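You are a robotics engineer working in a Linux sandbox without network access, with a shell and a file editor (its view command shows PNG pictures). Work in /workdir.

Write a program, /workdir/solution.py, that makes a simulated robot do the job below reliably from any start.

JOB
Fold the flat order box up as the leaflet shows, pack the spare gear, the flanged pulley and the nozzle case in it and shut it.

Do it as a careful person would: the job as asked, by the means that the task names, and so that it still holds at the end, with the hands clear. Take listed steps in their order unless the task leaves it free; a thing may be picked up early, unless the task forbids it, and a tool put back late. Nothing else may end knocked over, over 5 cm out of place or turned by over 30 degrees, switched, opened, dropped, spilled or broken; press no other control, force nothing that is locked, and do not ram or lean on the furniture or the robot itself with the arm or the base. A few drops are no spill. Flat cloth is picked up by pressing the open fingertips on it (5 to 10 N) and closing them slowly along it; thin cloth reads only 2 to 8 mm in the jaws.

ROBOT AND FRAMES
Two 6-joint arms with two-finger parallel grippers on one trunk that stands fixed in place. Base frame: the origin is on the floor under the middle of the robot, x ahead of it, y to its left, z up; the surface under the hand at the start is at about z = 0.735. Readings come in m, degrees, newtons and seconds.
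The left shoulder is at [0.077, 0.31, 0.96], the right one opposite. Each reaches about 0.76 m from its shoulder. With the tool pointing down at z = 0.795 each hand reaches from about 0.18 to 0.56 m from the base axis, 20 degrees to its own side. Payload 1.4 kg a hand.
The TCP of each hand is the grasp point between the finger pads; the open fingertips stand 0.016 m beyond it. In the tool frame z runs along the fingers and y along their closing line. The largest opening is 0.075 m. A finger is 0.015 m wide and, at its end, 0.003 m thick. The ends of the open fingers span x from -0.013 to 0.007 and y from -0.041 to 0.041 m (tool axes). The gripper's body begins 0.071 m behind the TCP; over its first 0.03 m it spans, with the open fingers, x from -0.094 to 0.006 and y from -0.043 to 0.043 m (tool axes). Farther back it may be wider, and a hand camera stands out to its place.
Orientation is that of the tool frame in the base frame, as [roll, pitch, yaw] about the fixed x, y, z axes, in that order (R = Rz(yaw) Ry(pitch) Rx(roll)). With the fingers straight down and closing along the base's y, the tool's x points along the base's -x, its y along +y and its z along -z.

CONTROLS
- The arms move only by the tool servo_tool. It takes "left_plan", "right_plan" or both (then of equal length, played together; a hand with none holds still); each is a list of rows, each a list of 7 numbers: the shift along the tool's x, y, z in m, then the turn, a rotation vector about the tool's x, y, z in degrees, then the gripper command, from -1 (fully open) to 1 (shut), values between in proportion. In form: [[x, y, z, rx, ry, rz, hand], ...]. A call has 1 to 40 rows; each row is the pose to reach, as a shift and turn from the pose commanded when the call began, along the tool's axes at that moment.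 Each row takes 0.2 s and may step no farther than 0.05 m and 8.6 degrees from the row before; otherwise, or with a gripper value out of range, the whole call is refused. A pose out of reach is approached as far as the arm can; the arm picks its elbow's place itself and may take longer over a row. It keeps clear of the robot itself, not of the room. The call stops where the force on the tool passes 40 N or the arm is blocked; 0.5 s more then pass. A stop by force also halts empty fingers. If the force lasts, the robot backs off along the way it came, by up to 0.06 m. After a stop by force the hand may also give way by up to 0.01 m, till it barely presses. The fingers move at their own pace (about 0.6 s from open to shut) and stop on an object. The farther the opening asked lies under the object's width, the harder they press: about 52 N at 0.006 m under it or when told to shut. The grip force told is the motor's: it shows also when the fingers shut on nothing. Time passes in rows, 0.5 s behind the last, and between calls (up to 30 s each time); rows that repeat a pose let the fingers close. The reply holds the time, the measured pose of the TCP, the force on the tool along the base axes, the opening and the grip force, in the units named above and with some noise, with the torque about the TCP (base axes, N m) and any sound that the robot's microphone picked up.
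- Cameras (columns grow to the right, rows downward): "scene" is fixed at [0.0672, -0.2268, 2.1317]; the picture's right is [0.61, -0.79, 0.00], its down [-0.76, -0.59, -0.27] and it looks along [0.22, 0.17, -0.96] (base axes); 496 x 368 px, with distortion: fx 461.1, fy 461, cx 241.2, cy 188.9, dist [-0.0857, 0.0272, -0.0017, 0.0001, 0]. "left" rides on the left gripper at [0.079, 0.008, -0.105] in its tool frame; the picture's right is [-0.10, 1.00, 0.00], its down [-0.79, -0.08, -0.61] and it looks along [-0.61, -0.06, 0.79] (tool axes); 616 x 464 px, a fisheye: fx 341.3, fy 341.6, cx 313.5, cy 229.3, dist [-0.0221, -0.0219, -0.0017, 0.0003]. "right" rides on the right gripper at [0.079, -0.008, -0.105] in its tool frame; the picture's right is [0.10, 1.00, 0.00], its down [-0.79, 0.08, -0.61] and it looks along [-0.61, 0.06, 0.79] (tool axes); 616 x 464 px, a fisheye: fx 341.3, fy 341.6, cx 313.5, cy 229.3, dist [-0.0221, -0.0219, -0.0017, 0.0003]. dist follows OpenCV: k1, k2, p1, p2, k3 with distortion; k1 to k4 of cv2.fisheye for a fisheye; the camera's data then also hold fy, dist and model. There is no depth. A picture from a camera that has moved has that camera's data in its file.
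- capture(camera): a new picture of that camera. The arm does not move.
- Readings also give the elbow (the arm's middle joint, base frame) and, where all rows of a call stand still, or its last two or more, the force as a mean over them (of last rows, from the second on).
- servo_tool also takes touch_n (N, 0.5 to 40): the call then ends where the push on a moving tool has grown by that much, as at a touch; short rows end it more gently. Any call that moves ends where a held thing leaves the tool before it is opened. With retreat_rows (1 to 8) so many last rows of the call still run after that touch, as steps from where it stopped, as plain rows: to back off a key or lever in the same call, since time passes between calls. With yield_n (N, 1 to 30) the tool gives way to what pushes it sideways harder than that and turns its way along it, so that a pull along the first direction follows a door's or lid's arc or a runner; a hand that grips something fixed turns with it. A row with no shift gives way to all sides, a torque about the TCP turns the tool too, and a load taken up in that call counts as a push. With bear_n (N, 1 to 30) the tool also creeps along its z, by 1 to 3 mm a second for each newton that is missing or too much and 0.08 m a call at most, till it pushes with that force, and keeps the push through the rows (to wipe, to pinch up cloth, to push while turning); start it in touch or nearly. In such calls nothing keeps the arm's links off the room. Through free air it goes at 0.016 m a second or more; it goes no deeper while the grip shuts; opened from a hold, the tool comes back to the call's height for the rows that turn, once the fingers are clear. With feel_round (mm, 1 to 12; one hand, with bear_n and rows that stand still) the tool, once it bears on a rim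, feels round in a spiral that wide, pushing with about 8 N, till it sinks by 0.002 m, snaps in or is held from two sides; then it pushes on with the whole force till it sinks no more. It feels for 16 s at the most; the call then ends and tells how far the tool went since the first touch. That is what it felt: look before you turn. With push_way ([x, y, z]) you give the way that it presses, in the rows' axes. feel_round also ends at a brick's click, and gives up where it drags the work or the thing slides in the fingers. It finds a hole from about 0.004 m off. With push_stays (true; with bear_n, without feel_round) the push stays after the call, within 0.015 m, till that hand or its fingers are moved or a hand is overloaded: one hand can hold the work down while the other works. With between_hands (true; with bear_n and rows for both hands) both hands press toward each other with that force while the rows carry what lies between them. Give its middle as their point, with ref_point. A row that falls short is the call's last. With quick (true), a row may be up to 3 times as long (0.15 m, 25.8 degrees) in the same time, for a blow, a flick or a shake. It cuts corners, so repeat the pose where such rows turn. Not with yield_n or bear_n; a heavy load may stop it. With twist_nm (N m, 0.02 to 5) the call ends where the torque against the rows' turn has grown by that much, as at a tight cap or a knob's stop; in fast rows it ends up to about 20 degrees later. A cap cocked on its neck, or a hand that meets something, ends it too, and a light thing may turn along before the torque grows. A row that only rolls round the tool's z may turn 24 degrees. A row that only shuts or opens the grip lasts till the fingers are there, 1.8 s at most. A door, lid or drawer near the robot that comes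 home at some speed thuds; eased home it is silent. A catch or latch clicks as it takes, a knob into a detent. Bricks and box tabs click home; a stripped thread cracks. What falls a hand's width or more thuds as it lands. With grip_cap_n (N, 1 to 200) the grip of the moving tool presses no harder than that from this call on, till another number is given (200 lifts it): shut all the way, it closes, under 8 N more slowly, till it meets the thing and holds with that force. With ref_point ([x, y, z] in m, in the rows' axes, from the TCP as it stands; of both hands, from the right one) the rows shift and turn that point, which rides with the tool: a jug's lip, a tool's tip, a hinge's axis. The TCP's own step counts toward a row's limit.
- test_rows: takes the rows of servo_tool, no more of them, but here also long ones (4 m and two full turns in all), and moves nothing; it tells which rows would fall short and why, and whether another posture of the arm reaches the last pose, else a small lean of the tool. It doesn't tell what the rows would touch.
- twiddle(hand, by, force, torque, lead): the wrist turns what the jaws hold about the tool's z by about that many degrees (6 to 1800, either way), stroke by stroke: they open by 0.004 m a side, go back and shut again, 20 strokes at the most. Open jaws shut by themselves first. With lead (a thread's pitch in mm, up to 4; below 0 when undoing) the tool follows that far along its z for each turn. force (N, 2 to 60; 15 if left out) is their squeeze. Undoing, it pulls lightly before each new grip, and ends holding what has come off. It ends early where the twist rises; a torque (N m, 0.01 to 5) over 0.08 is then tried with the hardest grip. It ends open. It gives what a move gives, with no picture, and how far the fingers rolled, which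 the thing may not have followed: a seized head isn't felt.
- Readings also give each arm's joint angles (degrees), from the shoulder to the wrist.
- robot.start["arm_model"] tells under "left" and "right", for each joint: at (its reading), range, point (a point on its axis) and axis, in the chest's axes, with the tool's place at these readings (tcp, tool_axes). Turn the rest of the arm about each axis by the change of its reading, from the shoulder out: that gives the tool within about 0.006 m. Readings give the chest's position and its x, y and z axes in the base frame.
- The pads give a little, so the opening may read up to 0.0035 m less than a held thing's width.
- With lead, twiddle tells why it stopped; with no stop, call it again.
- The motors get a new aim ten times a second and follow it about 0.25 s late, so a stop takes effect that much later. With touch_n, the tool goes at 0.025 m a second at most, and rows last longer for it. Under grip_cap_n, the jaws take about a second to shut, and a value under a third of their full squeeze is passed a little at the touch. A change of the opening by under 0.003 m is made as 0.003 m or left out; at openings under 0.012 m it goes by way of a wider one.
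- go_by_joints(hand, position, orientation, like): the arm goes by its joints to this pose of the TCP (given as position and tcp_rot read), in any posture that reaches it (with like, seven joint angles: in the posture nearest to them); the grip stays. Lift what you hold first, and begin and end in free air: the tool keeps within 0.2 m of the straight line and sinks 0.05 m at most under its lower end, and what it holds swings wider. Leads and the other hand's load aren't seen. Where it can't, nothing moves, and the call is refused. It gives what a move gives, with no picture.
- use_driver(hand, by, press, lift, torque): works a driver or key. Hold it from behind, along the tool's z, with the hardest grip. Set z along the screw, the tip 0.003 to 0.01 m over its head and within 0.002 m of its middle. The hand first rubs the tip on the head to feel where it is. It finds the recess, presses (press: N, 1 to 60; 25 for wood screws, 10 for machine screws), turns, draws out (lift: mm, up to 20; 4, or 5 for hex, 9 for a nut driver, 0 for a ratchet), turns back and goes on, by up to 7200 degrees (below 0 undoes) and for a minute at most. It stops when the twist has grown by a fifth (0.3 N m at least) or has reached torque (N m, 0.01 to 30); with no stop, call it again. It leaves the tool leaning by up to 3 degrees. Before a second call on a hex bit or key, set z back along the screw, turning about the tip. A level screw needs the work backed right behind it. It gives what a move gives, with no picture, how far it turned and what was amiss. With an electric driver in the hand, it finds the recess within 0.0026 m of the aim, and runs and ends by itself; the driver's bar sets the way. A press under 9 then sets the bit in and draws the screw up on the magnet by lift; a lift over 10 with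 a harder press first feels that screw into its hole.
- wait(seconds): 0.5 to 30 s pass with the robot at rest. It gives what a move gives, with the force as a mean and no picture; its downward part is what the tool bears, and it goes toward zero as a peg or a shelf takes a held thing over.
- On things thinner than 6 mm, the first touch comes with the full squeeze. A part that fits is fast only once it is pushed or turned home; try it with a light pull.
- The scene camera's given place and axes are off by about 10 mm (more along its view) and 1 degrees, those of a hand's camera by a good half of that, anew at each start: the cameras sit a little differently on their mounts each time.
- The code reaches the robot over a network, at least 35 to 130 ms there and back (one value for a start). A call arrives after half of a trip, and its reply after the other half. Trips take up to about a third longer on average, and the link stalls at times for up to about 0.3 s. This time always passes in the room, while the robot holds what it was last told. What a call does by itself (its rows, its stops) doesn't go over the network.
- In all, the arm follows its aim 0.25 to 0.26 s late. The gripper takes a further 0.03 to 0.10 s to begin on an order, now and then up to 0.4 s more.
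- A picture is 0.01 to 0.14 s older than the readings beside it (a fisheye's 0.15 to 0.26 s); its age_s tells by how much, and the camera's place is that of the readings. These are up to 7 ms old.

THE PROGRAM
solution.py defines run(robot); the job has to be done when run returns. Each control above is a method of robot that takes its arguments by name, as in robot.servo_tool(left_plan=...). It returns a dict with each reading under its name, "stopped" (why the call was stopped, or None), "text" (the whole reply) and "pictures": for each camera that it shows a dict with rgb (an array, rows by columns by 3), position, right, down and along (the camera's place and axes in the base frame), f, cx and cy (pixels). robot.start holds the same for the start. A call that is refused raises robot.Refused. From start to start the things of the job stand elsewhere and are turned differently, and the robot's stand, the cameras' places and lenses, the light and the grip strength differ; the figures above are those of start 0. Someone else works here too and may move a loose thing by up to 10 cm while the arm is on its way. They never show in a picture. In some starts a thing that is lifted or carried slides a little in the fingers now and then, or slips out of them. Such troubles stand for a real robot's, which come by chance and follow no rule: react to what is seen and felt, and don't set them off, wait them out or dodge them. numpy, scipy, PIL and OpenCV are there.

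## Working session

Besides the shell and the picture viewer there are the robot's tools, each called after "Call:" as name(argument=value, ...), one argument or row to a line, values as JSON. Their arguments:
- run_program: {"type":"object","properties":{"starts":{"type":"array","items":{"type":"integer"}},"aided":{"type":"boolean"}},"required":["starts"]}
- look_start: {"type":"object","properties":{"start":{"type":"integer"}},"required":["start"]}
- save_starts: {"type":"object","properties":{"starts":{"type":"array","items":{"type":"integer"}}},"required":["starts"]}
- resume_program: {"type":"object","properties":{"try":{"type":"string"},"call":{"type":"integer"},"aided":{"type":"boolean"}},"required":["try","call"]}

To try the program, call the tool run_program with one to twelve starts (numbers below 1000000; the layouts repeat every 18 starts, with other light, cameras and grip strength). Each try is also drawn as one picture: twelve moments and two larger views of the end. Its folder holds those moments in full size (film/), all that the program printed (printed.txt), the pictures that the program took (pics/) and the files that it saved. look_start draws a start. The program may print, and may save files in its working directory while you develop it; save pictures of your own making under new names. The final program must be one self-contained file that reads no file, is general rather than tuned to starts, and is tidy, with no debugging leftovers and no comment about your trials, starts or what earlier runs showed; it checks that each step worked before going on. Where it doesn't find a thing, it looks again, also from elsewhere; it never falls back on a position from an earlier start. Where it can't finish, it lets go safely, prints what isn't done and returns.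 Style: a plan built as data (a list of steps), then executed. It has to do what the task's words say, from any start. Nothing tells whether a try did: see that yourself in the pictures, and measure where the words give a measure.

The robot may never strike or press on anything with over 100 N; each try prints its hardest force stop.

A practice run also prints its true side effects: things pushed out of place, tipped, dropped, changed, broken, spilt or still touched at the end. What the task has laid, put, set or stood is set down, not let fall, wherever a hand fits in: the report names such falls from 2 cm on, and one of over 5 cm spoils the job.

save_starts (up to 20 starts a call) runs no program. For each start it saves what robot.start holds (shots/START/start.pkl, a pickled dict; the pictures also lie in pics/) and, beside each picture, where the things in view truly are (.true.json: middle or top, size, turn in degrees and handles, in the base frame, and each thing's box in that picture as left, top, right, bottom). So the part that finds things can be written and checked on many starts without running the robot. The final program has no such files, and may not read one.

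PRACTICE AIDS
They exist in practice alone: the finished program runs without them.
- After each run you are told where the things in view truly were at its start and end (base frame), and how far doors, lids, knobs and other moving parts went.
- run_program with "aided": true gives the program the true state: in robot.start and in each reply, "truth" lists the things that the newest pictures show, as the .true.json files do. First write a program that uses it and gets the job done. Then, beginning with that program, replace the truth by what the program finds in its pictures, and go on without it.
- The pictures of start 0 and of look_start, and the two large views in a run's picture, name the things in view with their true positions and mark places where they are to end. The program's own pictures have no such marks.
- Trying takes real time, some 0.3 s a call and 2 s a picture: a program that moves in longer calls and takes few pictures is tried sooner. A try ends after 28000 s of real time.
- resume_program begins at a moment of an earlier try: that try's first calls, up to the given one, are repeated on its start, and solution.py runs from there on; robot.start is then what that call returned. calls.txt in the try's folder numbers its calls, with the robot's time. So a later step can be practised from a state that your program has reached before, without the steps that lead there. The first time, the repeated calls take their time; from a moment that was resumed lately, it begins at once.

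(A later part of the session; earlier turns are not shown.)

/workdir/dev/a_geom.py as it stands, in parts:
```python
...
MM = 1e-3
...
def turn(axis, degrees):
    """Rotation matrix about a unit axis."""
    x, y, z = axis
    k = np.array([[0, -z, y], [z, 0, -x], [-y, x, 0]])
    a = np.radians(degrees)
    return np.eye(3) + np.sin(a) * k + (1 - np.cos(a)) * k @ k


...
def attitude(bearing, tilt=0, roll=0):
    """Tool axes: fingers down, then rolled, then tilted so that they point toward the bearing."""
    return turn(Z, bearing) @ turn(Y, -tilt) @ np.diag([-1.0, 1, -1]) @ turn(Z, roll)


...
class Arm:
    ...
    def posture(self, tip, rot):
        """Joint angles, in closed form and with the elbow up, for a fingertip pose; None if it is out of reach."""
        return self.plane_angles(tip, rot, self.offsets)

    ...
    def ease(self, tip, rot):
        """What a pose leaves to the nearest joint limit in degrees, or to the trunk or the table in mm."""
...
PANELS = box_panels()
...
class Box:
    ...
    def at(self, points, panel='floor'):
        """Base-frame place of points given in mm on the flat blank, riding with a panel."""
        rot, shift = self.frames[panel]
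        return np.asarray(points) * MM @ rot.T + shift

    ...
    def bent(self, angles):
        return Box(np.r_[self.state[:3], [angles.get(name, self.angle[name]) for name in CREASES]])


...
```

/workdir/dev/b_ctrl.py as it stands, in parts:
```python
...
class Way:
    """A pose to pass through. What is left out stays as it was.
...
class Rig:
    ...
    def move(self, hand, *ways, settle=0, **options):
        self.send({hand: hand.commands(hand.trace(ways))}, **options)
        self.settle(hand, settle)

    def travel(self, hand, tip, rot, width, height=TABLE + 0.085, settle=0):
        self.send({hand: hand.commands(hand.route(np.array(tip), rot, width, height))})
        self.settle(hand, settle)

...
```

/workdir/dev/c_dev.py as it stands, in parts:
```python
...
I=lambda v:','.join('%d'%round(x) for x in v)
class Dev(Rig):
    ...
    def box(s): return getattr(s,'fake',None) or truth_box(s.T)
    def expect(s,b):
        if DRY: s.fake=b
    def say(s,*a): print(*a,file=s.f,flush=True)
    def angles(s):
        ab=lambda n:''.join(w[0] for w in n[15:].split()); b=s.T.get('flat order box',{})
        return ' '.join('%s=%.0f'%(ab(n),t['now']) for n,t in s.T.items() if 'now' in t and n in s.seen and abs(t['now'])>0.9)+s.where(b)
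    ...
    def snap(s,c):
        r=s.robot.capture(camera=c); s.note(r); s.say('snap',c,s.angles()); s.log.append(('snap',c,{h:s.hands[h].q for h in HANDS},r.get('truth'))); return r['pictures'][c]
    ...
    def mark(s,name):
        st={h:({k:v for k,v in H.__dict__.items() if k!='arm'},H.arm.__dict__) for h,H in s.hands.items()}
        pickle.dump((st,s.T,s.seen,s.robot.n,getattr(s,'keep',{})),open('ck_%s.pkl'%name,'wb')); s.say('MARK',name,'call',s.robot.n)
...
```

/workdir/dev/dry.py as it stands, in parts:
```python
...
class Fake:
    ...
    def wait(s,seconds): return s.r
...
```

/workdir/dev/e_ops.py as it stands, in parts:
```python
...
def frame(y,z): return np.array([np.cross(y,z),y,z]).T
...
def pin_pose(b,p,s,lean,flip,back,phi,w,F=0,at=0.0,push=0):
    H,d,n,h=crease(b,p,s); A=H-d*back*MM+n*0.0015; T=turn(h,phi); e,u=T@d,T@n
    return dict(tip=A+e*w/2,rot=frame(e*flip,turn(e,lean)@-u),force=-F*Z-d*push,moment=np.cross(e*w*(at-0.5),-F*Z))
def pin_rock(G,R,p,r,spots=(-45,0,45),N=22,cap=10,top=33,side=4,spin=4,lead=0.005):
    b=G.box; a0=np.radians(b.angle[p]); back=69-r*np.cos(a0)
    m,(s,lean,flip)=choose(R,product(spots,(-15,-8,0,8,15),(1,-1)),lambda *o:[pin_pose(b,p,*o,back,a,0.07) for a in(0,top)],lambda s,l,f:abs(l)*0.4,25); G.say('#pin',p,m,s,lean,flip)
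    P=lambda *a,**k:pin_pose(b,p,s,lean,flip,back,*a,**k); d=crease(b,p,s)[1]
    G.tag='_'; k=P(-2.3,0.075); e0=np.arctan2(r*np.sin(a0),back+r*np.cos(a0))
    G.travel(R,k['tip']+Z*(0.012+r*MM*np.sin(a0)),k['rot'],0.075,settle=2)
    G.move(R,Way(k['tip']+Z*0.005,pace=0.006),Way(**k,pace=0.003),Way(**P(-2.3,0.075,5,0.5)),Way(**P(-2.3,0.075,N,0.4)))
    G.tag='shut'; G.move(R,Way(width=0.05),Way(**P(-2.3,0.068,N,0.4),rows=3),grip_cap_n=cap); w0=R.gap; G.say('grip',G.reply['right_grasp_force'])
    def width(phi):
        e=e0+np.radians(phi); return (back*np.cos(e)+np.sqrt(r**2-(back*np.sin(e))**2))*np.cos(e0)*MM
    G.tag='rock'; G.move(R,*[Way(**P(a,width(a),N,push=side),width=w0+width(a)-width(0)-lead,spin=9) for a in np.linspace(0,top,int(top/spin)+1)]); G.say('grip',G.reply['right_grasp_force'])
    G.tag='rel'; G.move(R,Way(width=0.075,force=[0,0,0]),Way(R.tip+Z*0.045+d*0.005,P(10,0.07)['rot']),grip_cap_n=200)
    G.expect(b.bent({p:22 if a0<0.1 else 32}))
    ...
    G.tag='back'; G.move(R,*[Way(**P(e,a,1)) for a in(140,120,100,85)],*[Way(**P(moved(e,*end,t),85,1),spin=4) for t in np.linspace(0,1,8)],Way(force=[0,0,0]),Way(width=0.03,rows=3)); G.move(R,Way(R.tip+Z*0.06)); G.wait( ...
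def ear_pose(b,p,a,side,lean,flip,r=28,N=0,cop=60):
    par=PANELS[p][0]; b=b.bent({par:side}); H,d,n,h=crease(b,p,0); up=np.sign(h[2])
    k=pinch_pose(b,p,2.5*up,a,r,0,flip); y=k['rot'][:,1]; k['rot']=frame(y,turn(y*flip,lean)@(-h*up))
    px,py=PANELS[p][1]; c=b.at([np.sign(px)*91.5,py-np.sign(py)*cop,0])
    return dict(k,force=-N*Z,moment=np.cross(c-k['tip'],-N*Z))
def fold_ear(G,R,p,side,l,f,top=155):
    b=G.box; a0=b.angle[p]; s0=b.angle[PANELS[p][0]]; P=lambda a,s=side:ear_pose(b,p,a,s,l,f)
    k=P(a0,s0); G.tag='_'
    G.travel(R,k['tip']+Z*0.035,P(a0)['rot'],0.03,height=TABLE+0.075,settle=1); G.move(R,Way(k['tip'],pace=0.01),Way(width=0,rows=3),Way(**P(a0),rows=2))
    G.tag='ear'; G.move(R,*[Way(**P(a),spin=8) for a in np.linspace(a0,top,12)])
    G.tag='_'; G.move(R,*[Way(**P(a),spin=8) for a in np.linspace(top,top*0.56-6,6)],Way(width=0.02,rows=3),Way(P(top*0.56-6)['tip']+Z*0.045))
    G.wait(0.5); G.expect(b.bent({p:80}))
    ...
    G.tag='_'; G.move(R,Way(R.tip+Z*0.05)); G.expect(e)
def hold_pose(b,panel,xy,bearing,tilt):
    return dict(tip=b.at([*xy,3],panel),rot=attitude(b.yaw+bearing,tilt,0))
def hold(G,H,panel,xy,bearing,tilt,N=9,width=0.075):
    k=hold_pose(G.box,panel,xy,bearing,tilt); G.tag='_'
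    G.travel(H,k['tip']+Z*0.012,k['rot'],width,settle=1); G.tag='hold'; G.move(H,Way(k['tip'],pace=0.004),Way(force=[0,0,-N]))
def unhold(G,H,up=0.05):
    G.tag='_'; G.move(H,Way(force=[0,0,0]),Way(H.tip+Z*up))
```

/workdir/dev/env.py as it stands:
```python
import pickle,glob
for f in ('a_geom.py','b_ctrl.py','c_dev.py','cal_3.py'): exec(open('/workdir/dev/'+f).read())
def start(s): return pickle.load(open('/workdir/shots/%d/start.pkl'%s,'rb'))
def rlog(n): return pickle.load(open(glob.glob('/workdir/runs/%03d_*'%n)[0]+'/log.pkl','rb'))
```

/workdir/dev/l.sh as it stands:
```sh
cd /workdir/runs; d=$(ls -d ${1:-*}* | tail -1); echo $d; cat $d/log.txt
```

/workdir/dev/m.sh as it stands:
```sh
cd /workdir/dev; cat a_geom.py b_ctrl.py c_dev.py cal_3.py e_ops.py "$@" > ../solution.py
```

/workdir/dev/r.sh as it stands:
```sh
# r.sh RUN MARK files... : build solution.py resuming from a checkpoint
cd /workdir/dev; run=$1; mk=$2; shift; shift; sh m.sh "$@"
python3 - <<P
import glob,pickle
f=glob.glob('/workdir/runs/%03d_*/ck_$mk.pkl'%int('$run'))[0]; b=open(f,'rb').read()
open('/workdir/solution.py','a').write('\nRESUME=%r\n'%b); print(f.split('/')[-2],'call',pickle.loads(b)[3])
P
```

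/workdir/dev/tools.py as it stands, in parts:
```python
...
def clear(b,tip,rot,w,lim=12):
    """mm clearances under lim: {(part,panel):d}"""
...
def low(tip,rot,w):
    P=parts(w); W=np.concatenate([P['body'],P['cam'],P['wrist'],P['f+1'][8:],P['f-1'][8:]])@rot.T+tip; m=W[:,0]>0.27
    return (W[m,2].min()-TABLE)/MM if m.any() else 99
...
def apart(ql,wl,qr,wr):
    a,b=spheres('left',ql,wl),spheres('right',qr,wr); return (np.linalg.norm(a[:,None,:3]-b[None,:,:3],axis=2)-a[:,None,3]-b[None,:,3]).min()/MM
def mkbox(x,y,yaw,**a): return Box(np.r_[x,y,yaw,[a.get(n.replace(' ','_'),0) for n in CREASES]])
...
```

Call:
resume_program(
  try="033_start3",
  call=55,
  aided=true,
)

```text
start 3: the program ran to its end; ended at 229 s after 26 calls; force stops 0; side effects: order box inner is still touched; picture: runs/034_start3/film.png
truly, at the start (base frame, m): flat order box middle [0.489, -0.182, 0.736], turned 177.0 degrees; spare gear middle [0.403, 0.12, 0.754], turned -78.0 degrees; flat order box inside top [0.489, -0.184, 0.738], turned 177.0 degrees; flanged pulley middle [0.484, 0.138, 0.754], turned -78.0 degrees; nozzle case middle [0.565, 0.156, 0.754], turned -74.0 degrees; flat order box right side middle [0.373, -0.176, 0.736], turned to 0.0 degrees (shut 90.0, open 0.0); flat order box right front ear middle [0.379, -0.074, 0.736], turned to -0.0 degrees (shut 90.0, open 0.0); flat order box right back ear middle [0.368, -0.276, 0.736], turned to 0.0 degrees (shut 90.0, open 0.0); flat order box front wall middle [0.494, -0.082, 0.736], turned to -0.0 degrees (shut 90.0, open 0.0); flat order box wall top middle [0.496, -0.054, 0.736], turned to -0.0 degrees (shut 90.0, open 0.0); flat order box inner wall middle [0.497, -0.028, 0.736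], turned to 0.0 degrees (shut 90.0, open 0.0); flat order box back wall middle [0.483, -0.283, 0.736], turned to -0.0 degrees (shut 90.0, open 0.0); flat order box right lid wing middle [0.373, -0.376, 0.736], turned to 0.0 degrees (shut 90.0, open 0.0); flat order box lid middle [0.478, -0.378, 0.736], turned to 0.0 degrees (shut 90.0, open 0.0); flat order box left side middle [0.604, -0.189, 0.736], turned to 0.0 degrees (shut 90.0, open 0.0); flat order box left front ear middle [0.61, -0.087, 0.736], turned to -0.0 degrees (shut 90.0, open 0.0)
truly, at the end (base frame, m): flat order box middle [0.388, -0.137, 0.737], turned -180.0 degrees; spare gear middle [0.403, 0.12, 0.754], turned -78.0 degrees; flat order box inside top [0.388, -0.138, 0.738], turned -180.0 degrees; flanged pulley middle [0.484, 0.138, 0.754], turned -78.0 degrees; nozzle case middle [0.565, 0.156, 0.754], turned -74.0 degrees; flat order box left back ear middle [0.464, -0.221, 0.767], turned to 65.4 degrees (shut 90.0, open 0.0); flat order box inner wall middle [0.387, 0.018, 0.736], turned to 0.1 degrees (shut 90.0, open 0.0); flat order box wall top middle [0.388, -0.008, 0.736], turned to -0.1 degrees (shut 90.0, open 0.0); flat order box front wall middle [0.388, -0.036, 0.737], turned to -0.0 degrees (shut 90.0, open 0.0); flat order box right front ear middle [0.32, -0.058, 0.766], turned to 79.2 degrees (shut 90.0, open 0.0); flat order box left side middle [0.487, -0.136, 0.76], turned to 71.9 degrees (shut 90.0, open 0.0); flat order box back wall middle [0.389, -0.237, 0.737], turned to -0.0 degrees (shut 90.0, open 0.0); flat order box left lid wing middle [0.495, -0.335, 0.737], turned to 0.1 degrees (shut 90.0, open 0.0); flat order box left front ear middle [0.488, -0.034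, 0.759], turned to -2.3 degrees (shut 90.0, open 0.0); flat order box right back ear middle [0.318, -0.215, 0.765], turned to 79.7 degrees (shut 90.0, open 0.0); flat order box lid middle [0.389, -0.333, 0.737], turned to 0.0 degrees (shut 90.0, open 0.0)
truly, parts that move: flat order box right side turns from 90 (shut) to 0 (open) degrees: 0 at the start, 0 to 91.3 on the way, 78.5 at the end; flat order box right front ear turns from 90 (shut) to 0 (open) degrees: -0 at the start, -7 to 153.9 on the way, 79.2 at the end; flat order box right back ear turns from 90 (shut) to 0 (open) degrees: 0 at the start, -7.2 to 154 on the way, 79.7 at the end; flat order box front wall turns from 90 (shut) to 0 (open) degrees: -0 at the start, -3.4 to 1.3 on the way, -0 at the end; flat order box wall top turns from 90 (shut) to 0 (open) degrees: -0 at the start, -0.3 to 1 on the way, -0.1 at the end; flat order box inner wall turns from 90 (shut) to 0 (open) degrees: 0 at the start, 0 to 1.6 on the way, 0.1 at the end; flat order box back wall turns from 90 (shut) to 0 (open) degrees: -0 at the start, -1.7 to 0.7 on the way, -0 at the end; flat order box right lid wing turns from 90 (shut) to 0 (open) degrees: 0 at the start, 0 to 0 on the way, 0 at the end
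```

```bash
cd /workdir; sh dev/l.sh
```

```text
034_start3
wait rs=78 rfe=-7 rbe=-7 ls=76 lfe=-2 lbe=-2 @402,-153,736 195 t0
hold l -58,-160,10 e -1,-1,-6 F -0.3,0.8,-11.4 w0 rs=78 rfe=-7 rbe=-7 ls=76 lfe=-2 @403,-154,737 195 t0
ear r 79,-46,28 e 0,0,1 F -0.2,0.6,1.5 w2 rs=91 rfe=154 rbe=-7 ls=76 lfe=-2 lbe=-2 @401,-154,737 194 t0
wait rs=78 rfe=80 rbe=-7 fw=-1 ls=76 lfe=-2 lbe=-2
ear r 79,50,31 e 0,-2,-2 F -0.5,-0.5,-1.0 w2 rs=91 rfe=80 rbe=154 fw=1 ls=76 lfe=-2 @400,-155,738 194 t1
wait rs=78 rfe=80 rbe=80 lfe=-2 @400,-155,737 194 t0
ear r -74,56,30 e -33,-11,-3 F -4.9,-3.0,-3.0 w2 rfe=79 rbe=80 ls=87 lfe=-2 lbe=128 @382,-134,736 178 t0
wait rfe=79 rbe=80 ls=72 lfe=-2 lbe=65 @388,-135,737 180 t0
hold l 55,-156,10 e 5,-6,-7 F -0.0,0.6,-11.9 w0 rfe=79 rbe=80 ls=72 lfe=-2 lbe=65 @388,-137,737 180 t0
TROUBLE the right hand cannot reach [ 0.5 -0.   0.8] [ 25.  47.  78.  47.  83. 122.]
snap scene rfe=79 rbe=80 ls=72 lfe=-2 lbe=65
```

```bash
cd /workdir; python3 - <<'E'
exec(open('dev/tools.py').read())
for l in rlog(34)[-12:]:
    if l[0]!='snap': print(l[0],l[1],I(l[2]),'|',I(l[3]),'|',I(l[4]))
E
tail -12 runs/034_start3/calls.txt | cut -c1-200; ls runs/034_start3/film
```

```text
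_ right -5,19,133,26,89,83 | -5,20,133,27,88,83 | -5,19,133,26,89,83
ear right 23,24,125,29,88,-51 | 24,24,126,29,88,-51 | 23,24,125,30,88,-51
_ right 9,24,112,42,88,9 | 9,24,112,43,89,9 | 9,24,112,42,89,10
_ right 14,43,83,46,88,-88 | 14,44,84,46,89,-88 | 14,44,83,46,89,-88
_ right 14,43,83,46,88,-88 | 14,43,84,46,89,-88 | 14,44,83,47,89,-88
_ right 14,45,89,39,88,-88 | 14,44,89,39,89,-88 | 14,45,88,39,89,-88
ear right 10,47,86,41,88,65 | 10,46,86,40,88,66 | 10,46,86,47,89,57
_ right 12,44,79,50,88,-6 | 12,43,79,50,88,-7 | 12,44,79,50,88,-6
_ left 26,50,79,51,45,-89 | 26,50,79,52,45,-89 | 26,50,79,51,44,-89
_ left 32,34,123,4,49,-60 | 32,34,124,3,49,-60 | 32,34,123,4,48,-60
hold left 32,36,123,1,49,-60 | 32,39,125,4,54,-60 | 32,36,123,0,49,-60
70 202.1 s servo_tool
71 203.1 s wait
72 207.1 s servo_tool
73 207.8 s servo_tool
74 210.8 s servo_tool
75 216.0 s servo_tool
76 220.3 s servo_tool
77 221.4 s wait
78 223.2 s servo_tool
79 226.5 s servo_tool
80 228.5 s servo_tool
81 228.5 s capture
00_141s.png
01_150s.png
02_164s.png
03_164s.png
04_178s.png
05_189s.png
06_202s.png
07_216s.png
08_228s.png
09_228s.png
10_229s.png
11_229s.png
```

View /workdir/runs/034_start3/film.png

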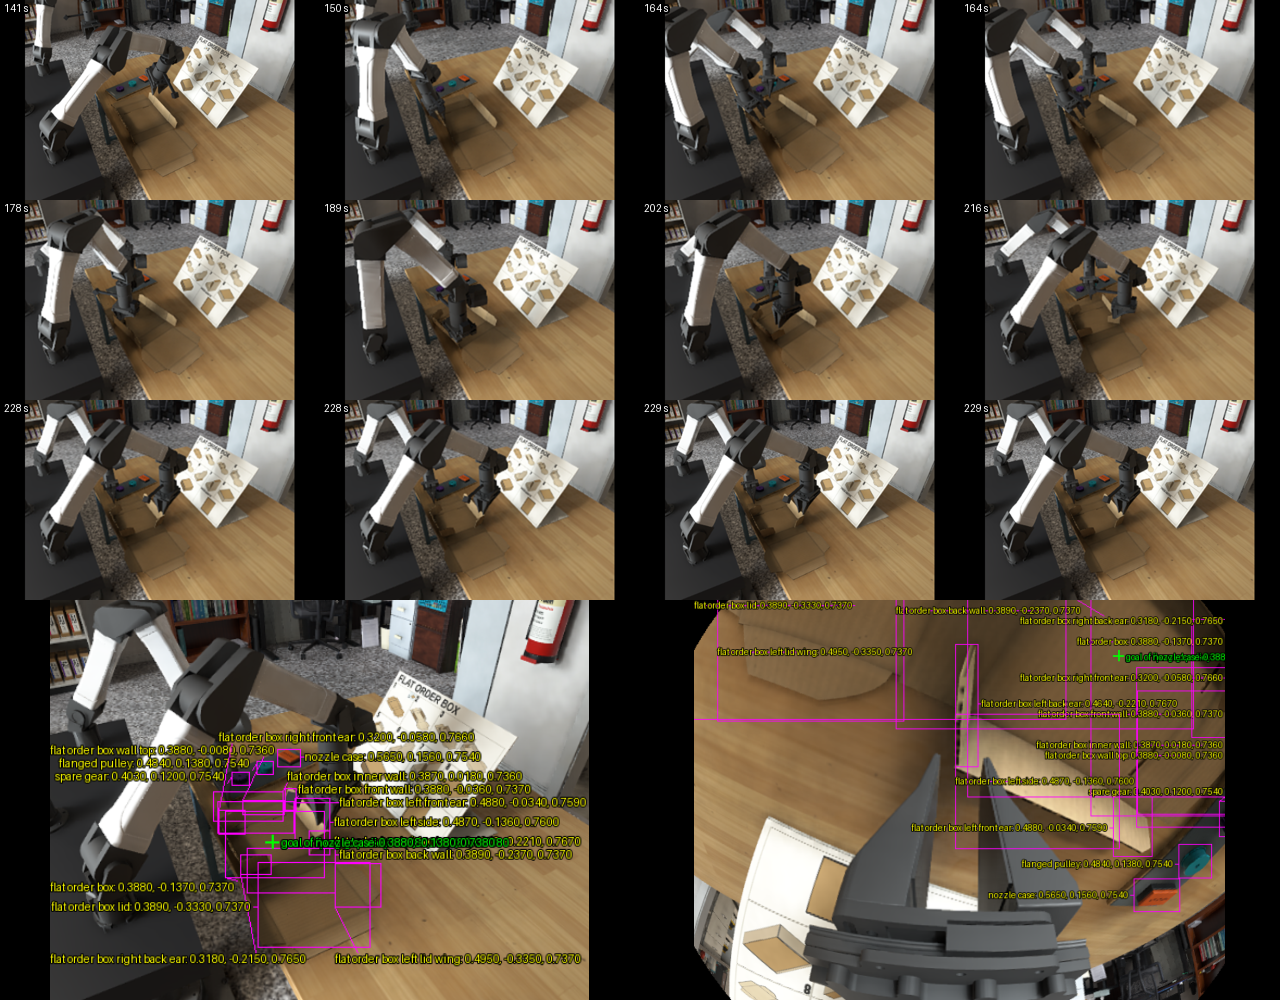

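```bash
cd /workdir; sed -i 's/def ear_pose(b,p,a,side,lean,flip,r=28,N=0,cop=60)/def ear_pose(b,p,a,side,lean,flip,r=42,N=0,cop=60)/; s/pinch_pose(b,p,2.5\*up,a,r,0,flip)/pinch_pose(b,p,4*up,a,r,0,flip)/' dev/e_ops.py
cat > dev/s1.py <<'E'
exec(open('/workdir/dev/tools.py').read())
b=mkbox(402,-153,195,right_side=77,left_side=77)
for p,o in(('right front ear',(90,0,-1)),('left front ear',(93,-7,-1)),('left front ear',(93,7,-1)),('left front ear',(90,0,-1)),('left back ear',(95,0,1)),('left back ear',(95,10,1)),('right back ear',(90,0,1))):
    k=ear_pose(b,p,155,*o); c=clear(b.bent({PANELS[p][0]:o[0],p:155}),k['tip'],k['rot'],0.003)
    print(p,o,[round(ARMS['right'].ease(*[ear_pose(b,p,a,*o)[n] for n in('tip','rot')])) for a in(0,80,155)],{n:round(v,1) for n,v in c.items() if n[1]!=p})
E
python3 dev/s1.py
```

```text
right front ear (90, 0, -1) [46, 47, 44] {('f+1', 'right side'): np.float64(11.7), ('f-1', 'right side'): np.float64(4.1)}
left front ear (93, -7, -1) [15, 25, 28] {('f+1', 'left side'): np.float64(5.0), ('f-1', 'left side'): np.float64(-1.6)}
left front ear (93, 7, -1) [10, 48, 45] {('f+1', 'left side'): np.float64(7.5), ('f-1', 'left side'): np.float64(1.6)}
left front ear (90, 0, -1) [13, 31, 31] {('f+1', 'left side'): np.float64(6.4), ('f-1', 'left side'): np.float64(0.0)}
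left back ear (95, 0, 1) [26, 45, 45] {('f+1', 'left side'): np.float64(-0.3), ('f-1', 'left side'): np.float64(6.4)}
left back ear (95, 10, 1) [30, 27, 37] {('f+1', 'left side'): np.float64(-3.3), ('f-1', 'left side'): np.float64(3.9)}
right back ear (90, 0, 1) [48, 51, 54] {('f+1', 'right side'): np.float64(3.9), ('f-1', 'right side'): np.float64(11.3)}
```

```bash
cd /workdir; sed -i 's/flip,r=42,N=0/flip,r=45,N=0/; s/pinch_pose(b,p,4\*up,a,r,0,flip)/pinch_pose(b,p,6*up,a,r,0,flip)/' dev/e_ops.py
cat >> dev/e_ops.py <<'E'
def fork_pose(b,yz,tau,g,x=0,lean=0,flip=1):
    """inner finger's tip at yz (inward of the front crease, height), tool tilted inward by tau"""
    T=turn(X,tau); e=b.rot@T@Y; z=b.rot@T@-Z
    return dict(tip=b.at([x,yz[0]-76.5,yz[1]])-e*g*MM/2,rot=frame(e*flip,turn(e,lean)@z),width=g*MM)
def strip(f,t,r):
    u=lambda a:np.array([-np.cos(np.radians(a)),np.sin(np.radians(a))])
    return np.array([0,1.5])+48*u(f)+7*u(f+t/2)+r*u(f+t)+1.5*u(f+t-90)
def fork_at(f,t,r,ro=28):
    i=strip(f,t,r); d=i-np.array([-1.5,ro]); return i,np.degrees(np.arctan2(d[1],d[0])),np.linalg.norm(d)
def roll_path():
    P=[((-110,3.5),42,0),((-94,3.5),42,0),(strip(10,22,34)+[-2,-2],42,0),(strip(22,28,30)+[-2,-2],42,0),(strip(35,34,27),44,10),(strip(50,40,25),46,25),(strip(65,48,24),48,38),(strip(80,58,24),48,42)]
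    return P+[fork_at(90,t,r) for t,r in((78,24),(95,25),(115,26),(135,26),(155,25),(170,24),(180,23))]
E
cat > dev/s1.py <<'E'
exec(open('/workdir/dev/tools.py').read())
for p in roll_path(): print(I(p[0]),round(p[1]),round(p[2]),end=' | ')
print()
for st in product((380,400,420),(-150,-175),(165,180,195,210)):
    b=mkbox(*st,right_side=77,left_side=77); out=[]
    for l,f in product((-20,-10,0,10,20),(1,-1)):
        ks=[fork_pose(b,*p,lean=l,flip=f) for p in roll_path()]; out.append((round(min(ARMS['left'].ease(k['tip'],k['rot']) for k in ks[2:])),l,f))
    m=max((min(ARMS['right'].ease(k['tip'],k['rot']) for k in [pin_pose(b,'top',s,l,f,16,a,0.07) for a in(0,33)]),s,l,f) for s,l,f in product((-18,0,18),(-8,0,8),(1,-1)))
    print(st,sorted(out)[::-1][:4],round(m[0]),m[1:])
E
python3 dev/s1.py
```

```text
-110,4 42 0 | -94,4 42 0 | -85,27 42 0 | -73,44 42 0 | -55,59 44 10 | -35,70 46 25 | -12,75 48 38 | 11,73 48 42 | 28,61 49 44 | 30,54 39 41 | 30,44 26 35 | 26,35 14 28 | 19,29 3 20 | 13,27 -5 14 | 9,26 -9 10 | 
(380, -150, 165) [(34, 20, -1), (1, 10, -1), (-29, 20, 1), (-38, 10, 1)] 45 (-18, -8, 1)
(380, -150, 180) [(32, 20, -1), (10, 10, -1), (-8, 20, 1), (-14, 10, 1)] 51 (-18, -8, 1)
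(380, -150, 195) [(14, 10, -1), (13, 20, -1), (4, 10, 1), (3, 0, 1)] 54 (0, -8, 1)
(380, -150, 210) [(10, -10, 1), (5, -20, 1), (-6, 0, 1), (-7, 0, -1)] 45 (18, 0, 1)
(380, -175, 165) [(20, 20, -1), (-26, 20, 1), (-34, 10, 1), (-44, 0, 1)] 48 (-18, -8, 1)
(380, -175, 180) [(17, 20, -1), (-5, 20, 1), (-11, 10, 1), (-19, 0, 1)] 54 (-18, -8, 1)
(380, -175, 195) [(9, 20, -1), (6, 0, 1), (4, 10, 1), (-10, 20, 1)] 55 (18, -8, 1)
(380, -175, 210) [(-99, 20, 1), (-99, 20, -1), (-99, 10, 1), (-99, 10, -1)] 48 (18, 0, 1)
(400, -150, 165) [(27, 20, -1), (-31, 20, 1), (-40, 10, 1), (-50, 0, 1)] 42 (-18, -8, 1)
(400, -150, 180) [(25, 20, -1), (-10, 20, 1), (-16, 10, 1), (-25, 0, 1)] 48 (-18, -8, 1)
(400, -150, 195) [(19, 20, -1), (6, 10, 1), (0, 0, 1), (-10, 20, 1)] 55 (-18, -8, 1)
(400, -150, 210) [(7, 0, 1), (0, 10, -1), (-9, 20, -1), (-9, 10, 1)] 55 (18, -8, 1)
(400, -175, 165) [(9, 20, -1), (-27, 20, 1), (-36, 10, 1), (-46, 0, 1)] 45 (-18, -8, 1)
(400, -175, 180) [(5, 20, -1), (-7, 20, 1), (-13, 10, 1), (-21, 0, 1)] 52 (-18, -8, 1)
(400, -175, 195) [(9, 10, 1), (-9, 20, 1), (-99, 20, -1), (-99, 10, -1)] 57 (-18, -8, 1)
(400, -175, 210) [(-99, 20, 1), (-99, 20, -1), (-99, 10, 1), (-99, 10, -1)] 55 (18, -8, 1)
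(420, -150, 165) [(17, 20, -1), (-32, 20, 1), (-41, 10, 1), (-52, 0, 1)] 38 (-18, -8, 1)
(420, -150, 180) [(15, 20, -1), (-11, 20, 1), (-18, 10, 1), (-27, 0, 1)] 46 (-18, -8, 1)
(420, -150, 195) [(8, 20, -1), (6, 20, 1), (4, 10, 1), (-2, 0, 1)] 53 (-18, -8, 1)
(420, -150, 210) [(-9, 20, 1), (-99, 20, -1), (-99, 10, 1), (-99, 10, -1)] 55 (0, -8, 1)
(420, -175, 165) [(-29, 20, 1), (-38, 10, 1), (-99, 20, -1), (-99, 10, -1)] 42 (-18, -8, 1)
(420, -175, 180) [(-9, 20, 1), (-15, 10, 1), (-99, 20, -1), (-99, 10, -1)] 49 (-18, -8, 1)
(420, -175, 195) [(9, 20, 1), (-99, 20, -1), (-99, 10, 1), (-99, 10, -1)] 56 (-18, -8, 1)
(420, -175, 210) [(-99, 20, 1), (-99, 20, -1), (-99, 10, 1), (-99, 10, -1)] 55 (18, -8, 1)
```

```bash
cd /workdir; python3 - <<'E'
s=open('dev/e_ops.py').read()
s=s.replace("((78,24),(95,25),(115,26),(135,26),(155,25),(170,24),(180,23))]","((78,24),(95,25),(115,26),(135,26),(155,25))]+[((13,24),0,14),((8.5,22),0,10)]")
s+='''def roll(G,L,lean=20,flip=-1):
    b=G.box; P=[fork_pose(b,*p,lean=lean,flip=flip) for p in roll_path()]; G.tag='_'
    G.travel(L,P[0]['tip']+Z*0.008,P[0]['rot'],0,settle=2); G.move(L,Way(**P[0],pace=0.004),settle=1)
    for i,k in enumerate(P[1:]): G.tag='roll%d'%(i+1); G.move(L,Way(**k,pace=0.008))
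    G.tag='squeeze'; G.move(L,Way(width=0,rows=4)); G.move(L,Way(width=0.03,rows=3)); G.move(L,Way(L.tip+Z*0.06)); G.wait(1)
'''
open('dev/e_ops.py','w').write(s)
E
cat > dev/p9.py <<'E'
def prog(G,L,R):
    G.wait(0.5); hold(G,L,'inner',(-60,-160),50,45,width=0)
    fold_ear(G,R,'right front ear',90,0,-1); fold_ear(G,R,'right back ear',90,0,1); fold_ear(G,R,'left back ear',95,-5,1,152)
    unhold(G,L); hold(G,L,'inner',(60,-160),80,45,width=0); fold_ear(G,R,'left front ear',90,4,-1,153); unhold(G,L)
    G.travel(L,[0.35,0.15,0.88],attitude(-30,20,0),0.0); G.wait(0.5)
    G.mark('e'); pin_rock(G,R,'top',53.2,spots=(-18,18)); G.wait(0.5); G.mark('f')
E
sh dev/r.sh 33 e0 p9.py; python3 dev/dry.py
cat > dev/s1.py <<'E'
exec(open('/workdir/dev/tools.py').read())
b=mkbox(402,-153,195,right_side=77,left_side=77,right_front_ear=80,left_front_ear=80,right_back_ear=80,left_back_ear=80)
for s,l,f in product((-18,18),(-8,0,8),(1,-1)):
    k=pin_pose(b,'top',s,l,f,16,33,0.065); print(s,l,f,{n:round(v) for n,v in clear(b,k['tip'],k['rot'],.065).items() if 'ear' in n[1] or 'side' in n[1]})
ks=[fork_pose(b,*p,lean=20,flip=-1) for p in roll_path()]; qs=[ARMS['left'].posture(k['tip'],k['rot']) for k in ks]
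print([round(ARMS['left'].ease(k['tip'],k['rot'])) for k in ks],[round(low(k['tip'],k['rot'],k['width'])) for k in ks])
for br,t in product((-120,-90,-60),(15,25,35)):
    k=hold_pose(b,'floor',(0,40),br,t); q=ARMS['right'].posture(k['tip'],k['rot'])
    print(br,t,round(ARMS['right'].ease(k['tip'],k['rot'])),round(min(apart(ql,kk['width'],q,0) for ql,kk in zip(qs,ks))),{n:round(v) for n,v in clear(b,k['tip'],k['rot'],0).items() if n[1] not in('floor','table')})
E
python3 dev/s1.py
```

```text
033_start3 call 55
dry run: calls 36
#pin top 25.0 -18 0 1
-18 -8 1 {('f-1', 'right front ear'): 6}
-18 -8 -1 {('f+1', 'right side'): 8, ('body', 'right side'): 5, ('f+1', 'right front ear'): -7, ('body', 'right front ear'): 12}
-18 0 1 {('f-1', 'right front ear'): 11, ('f-1', 'left front ear'): 10}
-18 0 -1 {('body', 'right side'): 11, ('f+1', 'right front ear'): -7}
-18 8 1 {('f-1', 'left front ear'): 1, ('body', 'left front ear'): 7}
-18 8 -1 {('f+1', 'right front ear'): -6}
18 -8 1 {('f-1', 'left front ear'): -6}
18 -8 -1 {('f+1', 'right front ear'): 1, ('body', 'right front ear'): 7}
18 0 1 {('body', 'left side'): 11, ('f-1', 'left front ear'): -7}
18 0 -1 {('f+1', 'right front ear'): 10, ('f+1', 'left front ear'): 11}
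18 8 1 {('f-1', 'left side'): 8, ('body', 'left side'): 5, ('f-1', 'left front ear'): -7, ('body', 'left front ear'): 12}
18 8 -1 {('f+1', 'left front ear'): 6}
[29, 33, 35, 38, 39, 41, 44, 48, 48, 50, 52, 53, 43, 38, 39] [27, 27, 50, 67, 76, 76, 69, 64, 50, 59, 69, 78, 83, 80, 78]
-120 15 60 -13 {}
-120 25 57 4 {}
-120 35 52 21 {}
-90 15 29 -9 {}
-90 25 24 11 {}
-90 35 18 33 {}
-60 15 -1 -13 {}
-60 25 -7 3 {}
-60 35 -14 22 {}
```

```bash
cd /workdir; cat >> dev/p9.py <<'E'
    G.expect(G.box.bent({'top':7,'inner':7})); hold(G,R,'floor',(0,38),-102,35,N=18,width=0); G.mark('g'); roll(G,L); unhold(G,R); G.mark('h'); G.snap('left')
E
sh dev/r.sh 33 e0 p9.py; python3 dev/dry.py
```

```text
033_start3 call 55
dry run: calls 62
#pin top 25.0 -18 0 1
```

Call:
resume_program(
  try="033_start3",
  call=55,
  aided=true,
)

```text
start 3: the program ran to its end; ended at 239 s after 30 calls; force stops 0; side effects: order box inner is still touched; order box left front ear is still touched; picture: runs/035_start3/film.png
truly, at the start (base frame, m): flat order box middle [0.489, -0.182, 0.736], turned 177.0 degrees; spare gear middle [0.403, 0.12, 0.754], turned -78.0 degrees; flat order box inside top [0.489, -0.184, 0.738], turned 177.0 degrees; flanged pulley middle [0.484, 0.138, 0.754], turned -78.0 degrees; nozzle case middle [0.565, 0.156, 0.754], turned -74.0 degrees; flat order box right side middle [0.373, -0.176, 0.736], turned to 0.0 degrees (shut 90.0, open 0.0); flat order box right front ear middle [0.379, -0.074, 0.736], turned to -0.0 degrees (shut 90.0, open 0.0); flat order box right back ear middle [0.368, -0.276, 0.736], turned to 0.0 degrees (shut 90.0, open 0.0); flat order box front wall middle [0.494, -0.082, 0.736], turned to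 -0.0 degrees (shut 90.0, open 0.0); flat order box wall top middle [0.496, -0.054, 0.736], turned to -0.0 degrees (shut 90.0, open 0.0); flat order box inner wall middle [0.497, -0.028, 0.736], turned to 0.0 degrees (shut 90.0, open 0.0); flat order box back wall middle [0.483, -0.283, 0.736], turned to -0.0 degrees (shut 90.0, open 0.0); flat order box right lid wing middle [0.373, -0.376, 0.736], turned to 0.0 degrees (shut 90.0, open 0.0); flat order box lid middle [0.478, -0.378, 0.736], turned to 0.0 degrees (shut 90.0, open 0.0); flat order box left side middle [0.604, -0.189, 0.736], turned to 0.0 degrees (shut 90.0, open 0.0); flat order box left front ear middle [0.61, -0.087, 0.736], turned to -0.0 degrees (shut 90.0, open 0.0)
truly, at the end (base frame, m): flat order box middle [0.401, -0.156, 0.737], turned -167.0 degrees; spare gear middle [0.403, 0.12, 0.754], turned -78.0 degrees; flat order box inside top [0.402, -0.158, 0.739], turned -167.0 degrees; flanged pulley middle [0.484, 0.138, 0.754], turned -78.0 degrees; nozzle case middle [0.565, 0.156, 0.754], turned -74.0 degrees; flat order box left front ear middle [0.457, -0.04, 0.76], turned to 21.6 degrees (shut 90.0, open 0.0); flat order box inner wall middle [0.366, -0.005, 0.736], turned to 0.2 degrees (shut 90.0, open 0.0); flat order box wall top middle [0.372, -0.032, 0.736], turned to -0.1 degrees (shut 90.0, open 0.0); flat order box front wall middle [0.378, -0.058, 0.737], turned to 0.3 degrees (shut 90.0, open 0.0); flat order box right front ear middle [0.317, -0.095, 0.766], turned to 79.9 degrees (shut 90.0, open 0.0); flat order box left side middle [0.49, -0.136, 0.761], turned to 90.3 degrees (shut 90.0, open 0.0); order board middle [0.479, 0.137, 0.74], turned -78.0 degrees;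 flat order box right side middle [0.307, -0.178, 0.761], turned to 78.2 degrees (shut 90.0, open 0.0); flat order box left back ear middle [0.483, -0.219, 0.761], turned to 76.9 degrees (shut 90.0, open 0.0); flat order box back wall middle [0.424, -0.255, 0.737], turned to -0.6 degrees (shut 90.0, open 0.0); flat order box right back ear middle [0.35, -0.248, 0.766], turned to 80.0 degrees (shut 90.0, open 0.0)
truly, parts that move: flat order box right side turns from 90 (shut) to 0 (open) degrees: 0 at the start, 0 to 91.4 on the way, 78.2 at the end; flat order box right front ear turns from 90 (shut) to 0 (open) degrees: -0 at the start, -7.3 to 154.1 on the way, 79.9 at the end; flat order box right back ear turns from 90 (shut) to 0 (open) degrees: 0 at the start, -6.8 to 154.6 on the way, 80 at the end; flat order box front wall turns from 90 (shut) to 0 (open) degrees: -0 at the start, -3.6 to 1.2 on the way, 0.3 at the end; flat order box wall top turns from 90 (shut) to 0 (open) degrees: -0 at the start, -0.2 to 1 on the way, -0.1 at the end; flat order box inner wall turns from 90 (shut) to 0 (open) degrees: 0 at the start, 0 to 1.7 on the way, 0.2 at the end; flat order box back wall turns from 90 (shut) to 0 (open) degrees: -0 at the start, -1.6 to 0.9 on the way, -0.6 at the end; flat order box right lid wing turns from 90 (shut) to 0 (open) degrees: 0 at the start, 0 to 0.1 on the way, 0.1 at the end
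```

```bash
cd /workdir; sh dev/l.sh
```

```text
035_start3
wait rs=78 rfe=-7 rbe=-7 ls=76 lfe=-2 lbe=-2 @402,-153,736 195 t0
hold l -57,-160,10 e -2,-1,-6 F -0.5,0.4,-10.7 w0 rs=78 rfe=-7 rbe=-7 ls=76 lfe=-2 @403,-154,737 195 t0
ear r 72,-30,31 e 0,-1,2 F -0.0,0.4,1.7 w2 rs=91 rfe=154 rbe=-7 ls=76 lfe=-2 lbe=-2 @402,-154,737 194 t0
wait rs=78 rfe=80 rbe=-7 fw=-1 ls=76 lfe=-2 lbe=-2 @402,-154,737 195 t0
ear r 72,33,34 e 0,-1,-2 F -0.4,-0.2,-2.3 w2 rs=91 rfe=80 rbe=155 fw=1 ls=76 lfe=-2 @402,-155,738 195 t1
wait rs=78 rbe=80 lfe=-2 lbe=-2 @401,-155,737 194 t0
ear r -68,36,31 e -6,-3,-1 F -1.2,-0.8,-2.3 w2 rs=78 rfe=80 rbe=80 fw=-2 ls=92 lfe=-2 lbe=150 @396,-155,737 193 t0
wait rbe=80 ls=76 lfe=-2 lbe=77
hold l 57,-154,11 e 4,-8,-8 F 0.1,-0.2,-10.7 w0 rfe=80 rbe=80 ls=76 lfe=-2 lbe=77 @397,-157,737 193 t0
ear r -73,-115,29 e 0,0,0 F 0.0,0.0,0.0 w2 rs=78 rfe=80 rbe=80 ls=90 lfe=22 lbe=77 @401,-156,737 193 t0
   !! ['right hand out of reach, approached as far as the arm can: row 5 (row 5: the arm would meet the other arm; short by 0.003 m and 4.0 degrees)']
TROUBLE a move was stopped: it fell short
snap scene rs=78 rfe=80 rbe=80 ls=90 lfe=22 lbe=77
```

```bash
cd /workdir; cat > dev/s1.py <<'E'
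exec(open('/workdir/dev/tools.py').read())
lg=[l for l in rlog(35) if l[0]!='snap']; ql=[l for l in lg if l[1]=='left'][-1]; qr=lg[-1]
print(apart(ql[4],0,qr[4],0.003),apart(ql[3],0,qr[4],0.003))
b=mkbox(397,-157,193,right_side=77,left_side=77)
for o in((90,4,-1),(93,-7,-1),(93,-15,-1)):
    ks=[ear_pose(b,'left front ear',a,*o) for a in(0,15,30,60,90,120,150)]; qs=[ARMS['right'].posture(k['tip'],k['rot']) for k in ks]; out=[]
    print(o,[round(apart(ql[4],0,r,.003)) for r in qs],round(min(ARMS['right'].ease(k['tip'],k['rot']) for k in ks)))
    for x,br,t,ro in product((60,75),(60,75,90,105,120),(30,45,55),(0,-45,45,-90,90)):
        k=hold_pose(b,'inner',(x,-160),br,t); k['rot']=k['rot']@turn(Z,ro); m=ARMS['left'].ease(k['tip'],k['rot'])
        if m>12: q=ARMS['left'].posture(k['tip'],k['rot']); out.append((round(min(apart(q,.0,r,.01) for r in qs)),round(m),x,br,t,ro))
    print(sorted(out)[::-1][:8])
E
python3 dev/s1.py
```

```text
14.164123528344465 16.712910550289116
(90, 4, -1) [51, 21, 1, -8, 52, 69, 76] 10
[(44, 15, 75, 75, 55, 45), (35, 21, 75, 75, 45, 45), (33, 24, 60, 75, 55, 45), (32, 22, 75, 105, 30, 45), (32, 15, 75, 120, 30, 45), (28, 19, 75, 90, 30, 45), (21, 35, 60, 75, 45, 45), (20, 35, 60, 105, 30, 45)]
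(93, -7, -1) [44, 22, 10, 9, 53, 68, 71] 13
[(61, 15, 75, 75, 55, 45), (52, 24, 60, 75, 55, 45), (51, 22, 75, 105, 30, 45), (48, 15, 75, 120, 30, 45), (47, 21, 75, 75, 45, 45), (40, 19, 75, 90, 30, 45), (37, 35, 60, 105, 30, 45), (34, 35, 60, 75, 45, 45)]
(93, -15, -1) [50, 34, 26, 27, 59, 71, 71] 8
[(80, 15, 75, 75, 55, 45), (71, 24, 60, 75, 55, 45), (67, 15, 75, 120, 30, 45), (66, 22, 75, 105, 30, 45), (64, 21, 75, 75, 45, 45), (55, 19, 75, 90, 30, 45), (54, 30, 60, 120, 30, 45), (52, 35, 60, 105, 30, 45)]
```

```bash
cd /workdir; python3 - <<'E'
s=open('dev/e_ops.py').read()
a=s.index('def hold_pose'); b=s.index('def unhold')
s=s[:a]+'''def sole(rot,w=0): return -min((rot@np.array([x,y,0]))[2] for x in(-0.007,0.005) for y in(-w/2-0.0025,w/2+0.0025))
def hold_pose(b,panel,xy,bearing,tilt,roll=0):
    rot=attitude(b.yaw+bearing,tilt,roll); return dict(tip=b.at([*xy,3],panel)+Z*sole(rot),rot=rot)
def hold(G,H,panel,xy,bearing,tilt,roll=0,N=9,width=0):
    k=hold_pose(G.box,panel,xy,bearing,tilt,roll); G.tag='_'
    G.travel(H,k['tip']+Z*0.012,k['rot'],width,settle=1); G.tag='hold'; G.move(H,Way(k['tip'],pace=0.004),Way(force=[0,0,-N]))
'''+s[b:]
open('dev/e_ops.py','w').write(s)
s=open('dev/p9.py').read()
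s=s.replace("unhold(G,L); hold(G,L,'inner',(60,-160),80,45,width=0); fold_ear(G,R,'left front ear',90,4,-1,153)","unhold(G,L); G.mark('e1'); hold(G,L,'inner',(68,-160),75,48,45); fold_ear(G,R,'left front ear',93,-7,-1,152)")
open('dev/p9.py','w').write(s)
E
sh dev/r.sh 33 e0 p9.py; python3 dev/dry.py
```

```text
033_start3 call 55
dry run: calls 62
#pin top 25.0 -18 0 1
```

Call:
resume_program(
  try="033_start3",
  call=55,
  aided=true,
)

```text
start 3: the program ran to its end; ended at 291 s after 49 calls; force stops 1, the hardest at 40 N; side effects: order box is still touched; picture: runs/036_start3/film.png
truly, at the start (base frame, m): flat order box middle [0.489, -0.182, 0.736], turned 177.0 degrees; spare gear middle [0.403, 0.12, 0.754], turned -78.0 degrees; flat order box inside top [0.489, -0.184, 0.738], turned 177.0 degrees; flanged pulley middle [0.484, 0.138, 0.754], turned -78.0 degrees; nozzle case middle [0.565, 0.156, 0.754], turned -74.0 degrees; flat order box right side middle [0.373, -0.176, 0.736], turned to 0.0 degrees (shut 90.0, open 0.0); flat order box right front ear middle [0.379, -0.074, 0.736], turned to -0.0 degrees (shut 90.0, open 0.0); flat order box right back ear middle [0.368, -0.276, 0.736], turned to 0.0 degrees (shut 90.0, open 0.0); flat order box front wall middle [0.494, -0.082, 0.736], turned to -0.0 degrees (shut 90.0, open 0.0); flat order box wall top middle [0.496, -0.054, 0.736], turned to -0.0 degrees (shut 90.0, open 0.0); flat order box inner wall middle [0.497, -0.028, 0.736], turned to 0.0 degrees (shut 90.0, open 0.0); flat order box back wall middle [0.483, -0.283, 0.736], turned to -0.0 degrees (shut 90.0, open 0.0); flat order box right lid wing middle [0.373, -0.376, 0.736], turned to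 0.0 degrees (shut 90.0, open 0.0); flat order box lid middle [0.478, -0.378, 0.736], turned to 0.0 degrees (shut 90.0, open 0.0); flat order box left side middle [0.604, -0.189, 0.736], turned to 0.0 degrees (shut 90.0, open 0.0); flat order box left front ear middle [0.61, -0.087, 0.736], turned to -0.0 degrees (shut 90.0, open 0.0)
truly, at the end (base frame, m): flat order box middle [0.397, -0.155, 0.736], turned -168.0 degrees; spare gear middle [0.403, 0.12, 0.754], turned -78.0 degrees; flat order box inside top [0.398, -0.157, 0.738], turned -168.0 degrees; flanged pulley middle [0.484, 0.138, 0.754], turned -78.0 degrees; nozzle case middle [0.565, 0.156, 0.754], turned -74.0 degrees; flat order box inner wall middle [0.364, -0.004, 0.742], turned to 0.9 degrees (shut 90.0, open 0.0); flat order box back wall middle [0.419, -0.253, 0.737], turned to 0.0 degrees (shut 90.0, open 0.0); flat order box wall top middle [0.37, -0.03, 0.737], turned to 9.1 degrees (shut 90.0, open 0.0); flat order box right back ear middle [0.345, -0.246, 0.765], turned to 79.5 degrees (shut 90.0, open 0.0); flat order box left back ear middle [0.484, -0.217, 0.766], turned to 76.7 degrees (shut 90.0, open 0.0); flat order box front wall middle [0.376, -0.057, 0.737], turned to 0.3 degrees (shut 90.0, open 0.0); flat order box right side middle [0.303, -0.176, 0.76], turned to 78.2 degrees (shut 90.0, open 0.0); flat order box left side middle [0.492, -0.134, 0.76], turned to 76.7 degrees (shut 90.0, open 0.0); flat order box left front ear middle [0.448, -0.063, 0.766], turned to 77.6 degrees (shut 90.0, open 0.0); flat order box right front ear middle [0.314, -0.093, 0.766], turned to 79.3 degrees (shut 90.0, open 0.0); flat order box lid middle [0.439, -0.347, 0.737], turned to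 -0.0 degrees (shut 90.0, open 0.0)
truly, parts that move: flat order box right side turns from 90 (shut) to 0 (open) degrees: 0 at the start, 0 to 91.4 on the way, 78.2 at the end; flat order box right front ear turns from 90 (shut) to 0 (open) degrees: -0 at the start, -7.1 to 153.8 on the way, 79.3 at the end; flat order box right back ear turns from 90 (shut) to 0 (open) degrees: 0 at the start, -7.1 to 153.8 on the way, 79.5 at the end; flat order box front wall turns from 90 (shut) to 0 (open) degrees: -0 at the start, -3.8 to 1.5 on the way, 0.3 at the end; flat order box wall top turns from 90 (shut) to 0 (open) degrees: -0 at the start, -0.2 to 29.9 on the way, 9.1 at the end; flat order box inner wall turns from 90 (shut) to 0 (open) degrees: 0 at the start, 0 to 15.7 on the way, 0.9 at the end; flat order box back wall turns from 90 (shut) to 0 (open) degrees: -0 at the start, -1.6 to 1 on the way, 0 at the end; flat order box right lid wing turns from 90 (shut) to 0 (open) degrees: 0 at the start, 0 to 0.5 on the way, 0.5 at the end
```

```bash
cd /workdir; sh dev/l.sh | tail -n +8
```

```text
ear r -68,35,31 e -7,-2,-1 F -1.3,-0.7,-2.6 w2 rs=78 rfe=80 rbe=80 fw=-1 ls=92 lfe=-2 lbe=150 @394,-154,737 192 t0
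wait rbe=80 ls=76 lfe=-2 lbe=77
MARK e1 call 78
hold l 67,-157,10 e 1,-3,-3 F -0.3,0.6,-10.6 w0 rfe=80 rbe=80 ls=76 lfe=-2 lbe=77
ear r -67,-34,33 e 1,1,-1 F -0.4,0.3,-0.1 w2 rs=78 rfe=80 rbe=80 bw=-1 ls=92 lfe=151 lbe=77 @397,-154,737 193 t0
wait rs=78 rfe=80 rbe=80 ls=77 lfe=78 lbe=77 @396,-154,737 192 t0
wait rs=78 rfe=80 rbe=80 ls=77 lfe=78 lbe=77
MARK e call 90
#pin top 25.0 -18 0 1
shut r 17,-145,5 e 2,5,-4 F -0.7,0.5,-21.8 w66 rs=78 rfe=79 rbe=80 ls=77 lfe=78 lbe=77 @396,-151,737 192 t0
grip 6.2
rock r 18,-138,24 e 1,4,-3 F -0.8,6.1,-19.0 w61 rs=78 rfe=79 rbe=80 wt=30 iw=16 ls=77 lfe=78 lbe=77
grip 8.5
rel r 20,-139,67 e -1,0,-1 F 0.1,0.2,0.1 w75 rs=78 rfe=79 rbe=80 wt=9 ls=77 lfe=78 lbe=77 @396,-152,737 192 t0
wait rs=78 rfe=79 rbe=80 wt=9 ls=77 lfe=78 lbe=77
MARK f call 96
hold r -3,37,8 e 3,1,-2 F -0.3,-0.0,-19.7 w0 rs=78 rfe=79 rbe=80 wt=9 ls=77 lfe=78 lbe=77 @396,-152,736 192 t0
MARK g call 98
roll1 l -2,-183,9 e 0,0,0 F 0.0,0.0,0.0 w0 rs=78 rfe=79 rbe=80 wt=9 ls=77 lfe=78 lbe=77 @397,-155,736 192 t0
   !! ['stopped in row 2 (left hand): the force on the tool passed its limit at 40 N (the readings are from after the stop); the commanded pose is now the measured one']
TROUBLE a move was stopped: stopped in row 2 (left hand): the force on the tool passed its limit at 40 N (the readings are from after the stop); the commanded pose is now the measured one
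snap scene rs=78 rfe=79 rbe=80 wt=9 ls=77 lfe=78 lbe=77
```

```bash
cd /workdir; python3 - <<'E'
s=open('dev/e_ops.py').read()
s=s.replace("b=G.box; a0=np.radians(b.angle[p]); back=69-r*np.cos(a0)\n","b=G.box; a0=np.radians(b.angle[p]+(b.angle['inner'] if p=='top' else 0)); back=69-r*np.cos(a0); off=2.5*(p=='top')\n")
s=s.replace("P=lambda *a,**k:pin_pose(b,p,s,lean,flip,back,*a,**k)","P=lambda *a,**k:pin_pose(b,p,s,lean,flip,back-off,*a,**k)")
a=s.index('def roll_path'); b=s.index('def roll(')
s=s[:a]+'''def roll_path(t0=24):
    e=strip(0,t0,46.2); P=[((e[0]-10,e[1]-10),35,0),((e[0]+5,e[1]-10),35,0),(strip(10,t0+10,34)+[-2,-2],38,0),(strip(22,t0+18,30)+[-2,-2],42,0),(strip(35,t0+24,27),44,10),(strip(50,t0+30,25),46,25),(strip(65,t0+36,24),48,38),(strip(80,t0+44,24),48,42)]
    return P+[fork_at(90,t,r) for t,r in((82,24),(97,25),(115,26),(135,26),(155,25))]+[((13,24),0,14),((8.5,22),0,10)]
'''+s[b:]
s=s.replace("P=[fork_pose(b,*p,lean=lean,flip=flip) for p in roll_path()]","P=[fork_pose(b,*p,lean=min(lean,8+3*i),flip=flip) for i,p in enumerate(roll_path(b.angle['top']+b.angle['inner']))]")
open('dev/e_ops.py','w').write(s)
E
cat > dev/p9.py <<'E'
def prog(G,L,R):
    G.wait(0.5); pin_rock(G,R,'top',50.7,spots=(-18,18)); G.wait(0.5); G.mark('f')
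    G.expect(G.box.bent({'top':18,'inner':7})); hold(G,R,'floor',(0,38),-102,35,N=18,width=0); G.mark('g'); roll(G,L); unhold(G,R); G.mark('h'); G.snap('left')
E
sh dev/r.sh 36 f p9.py; python3 dev/dry.py; sed -i 's/def angles(s):/def angles(s):/' dev/c_dev.py
```

```text
036_start3 call 96
dry run: calls 33
#pin top 25.0 -18 0 1
```

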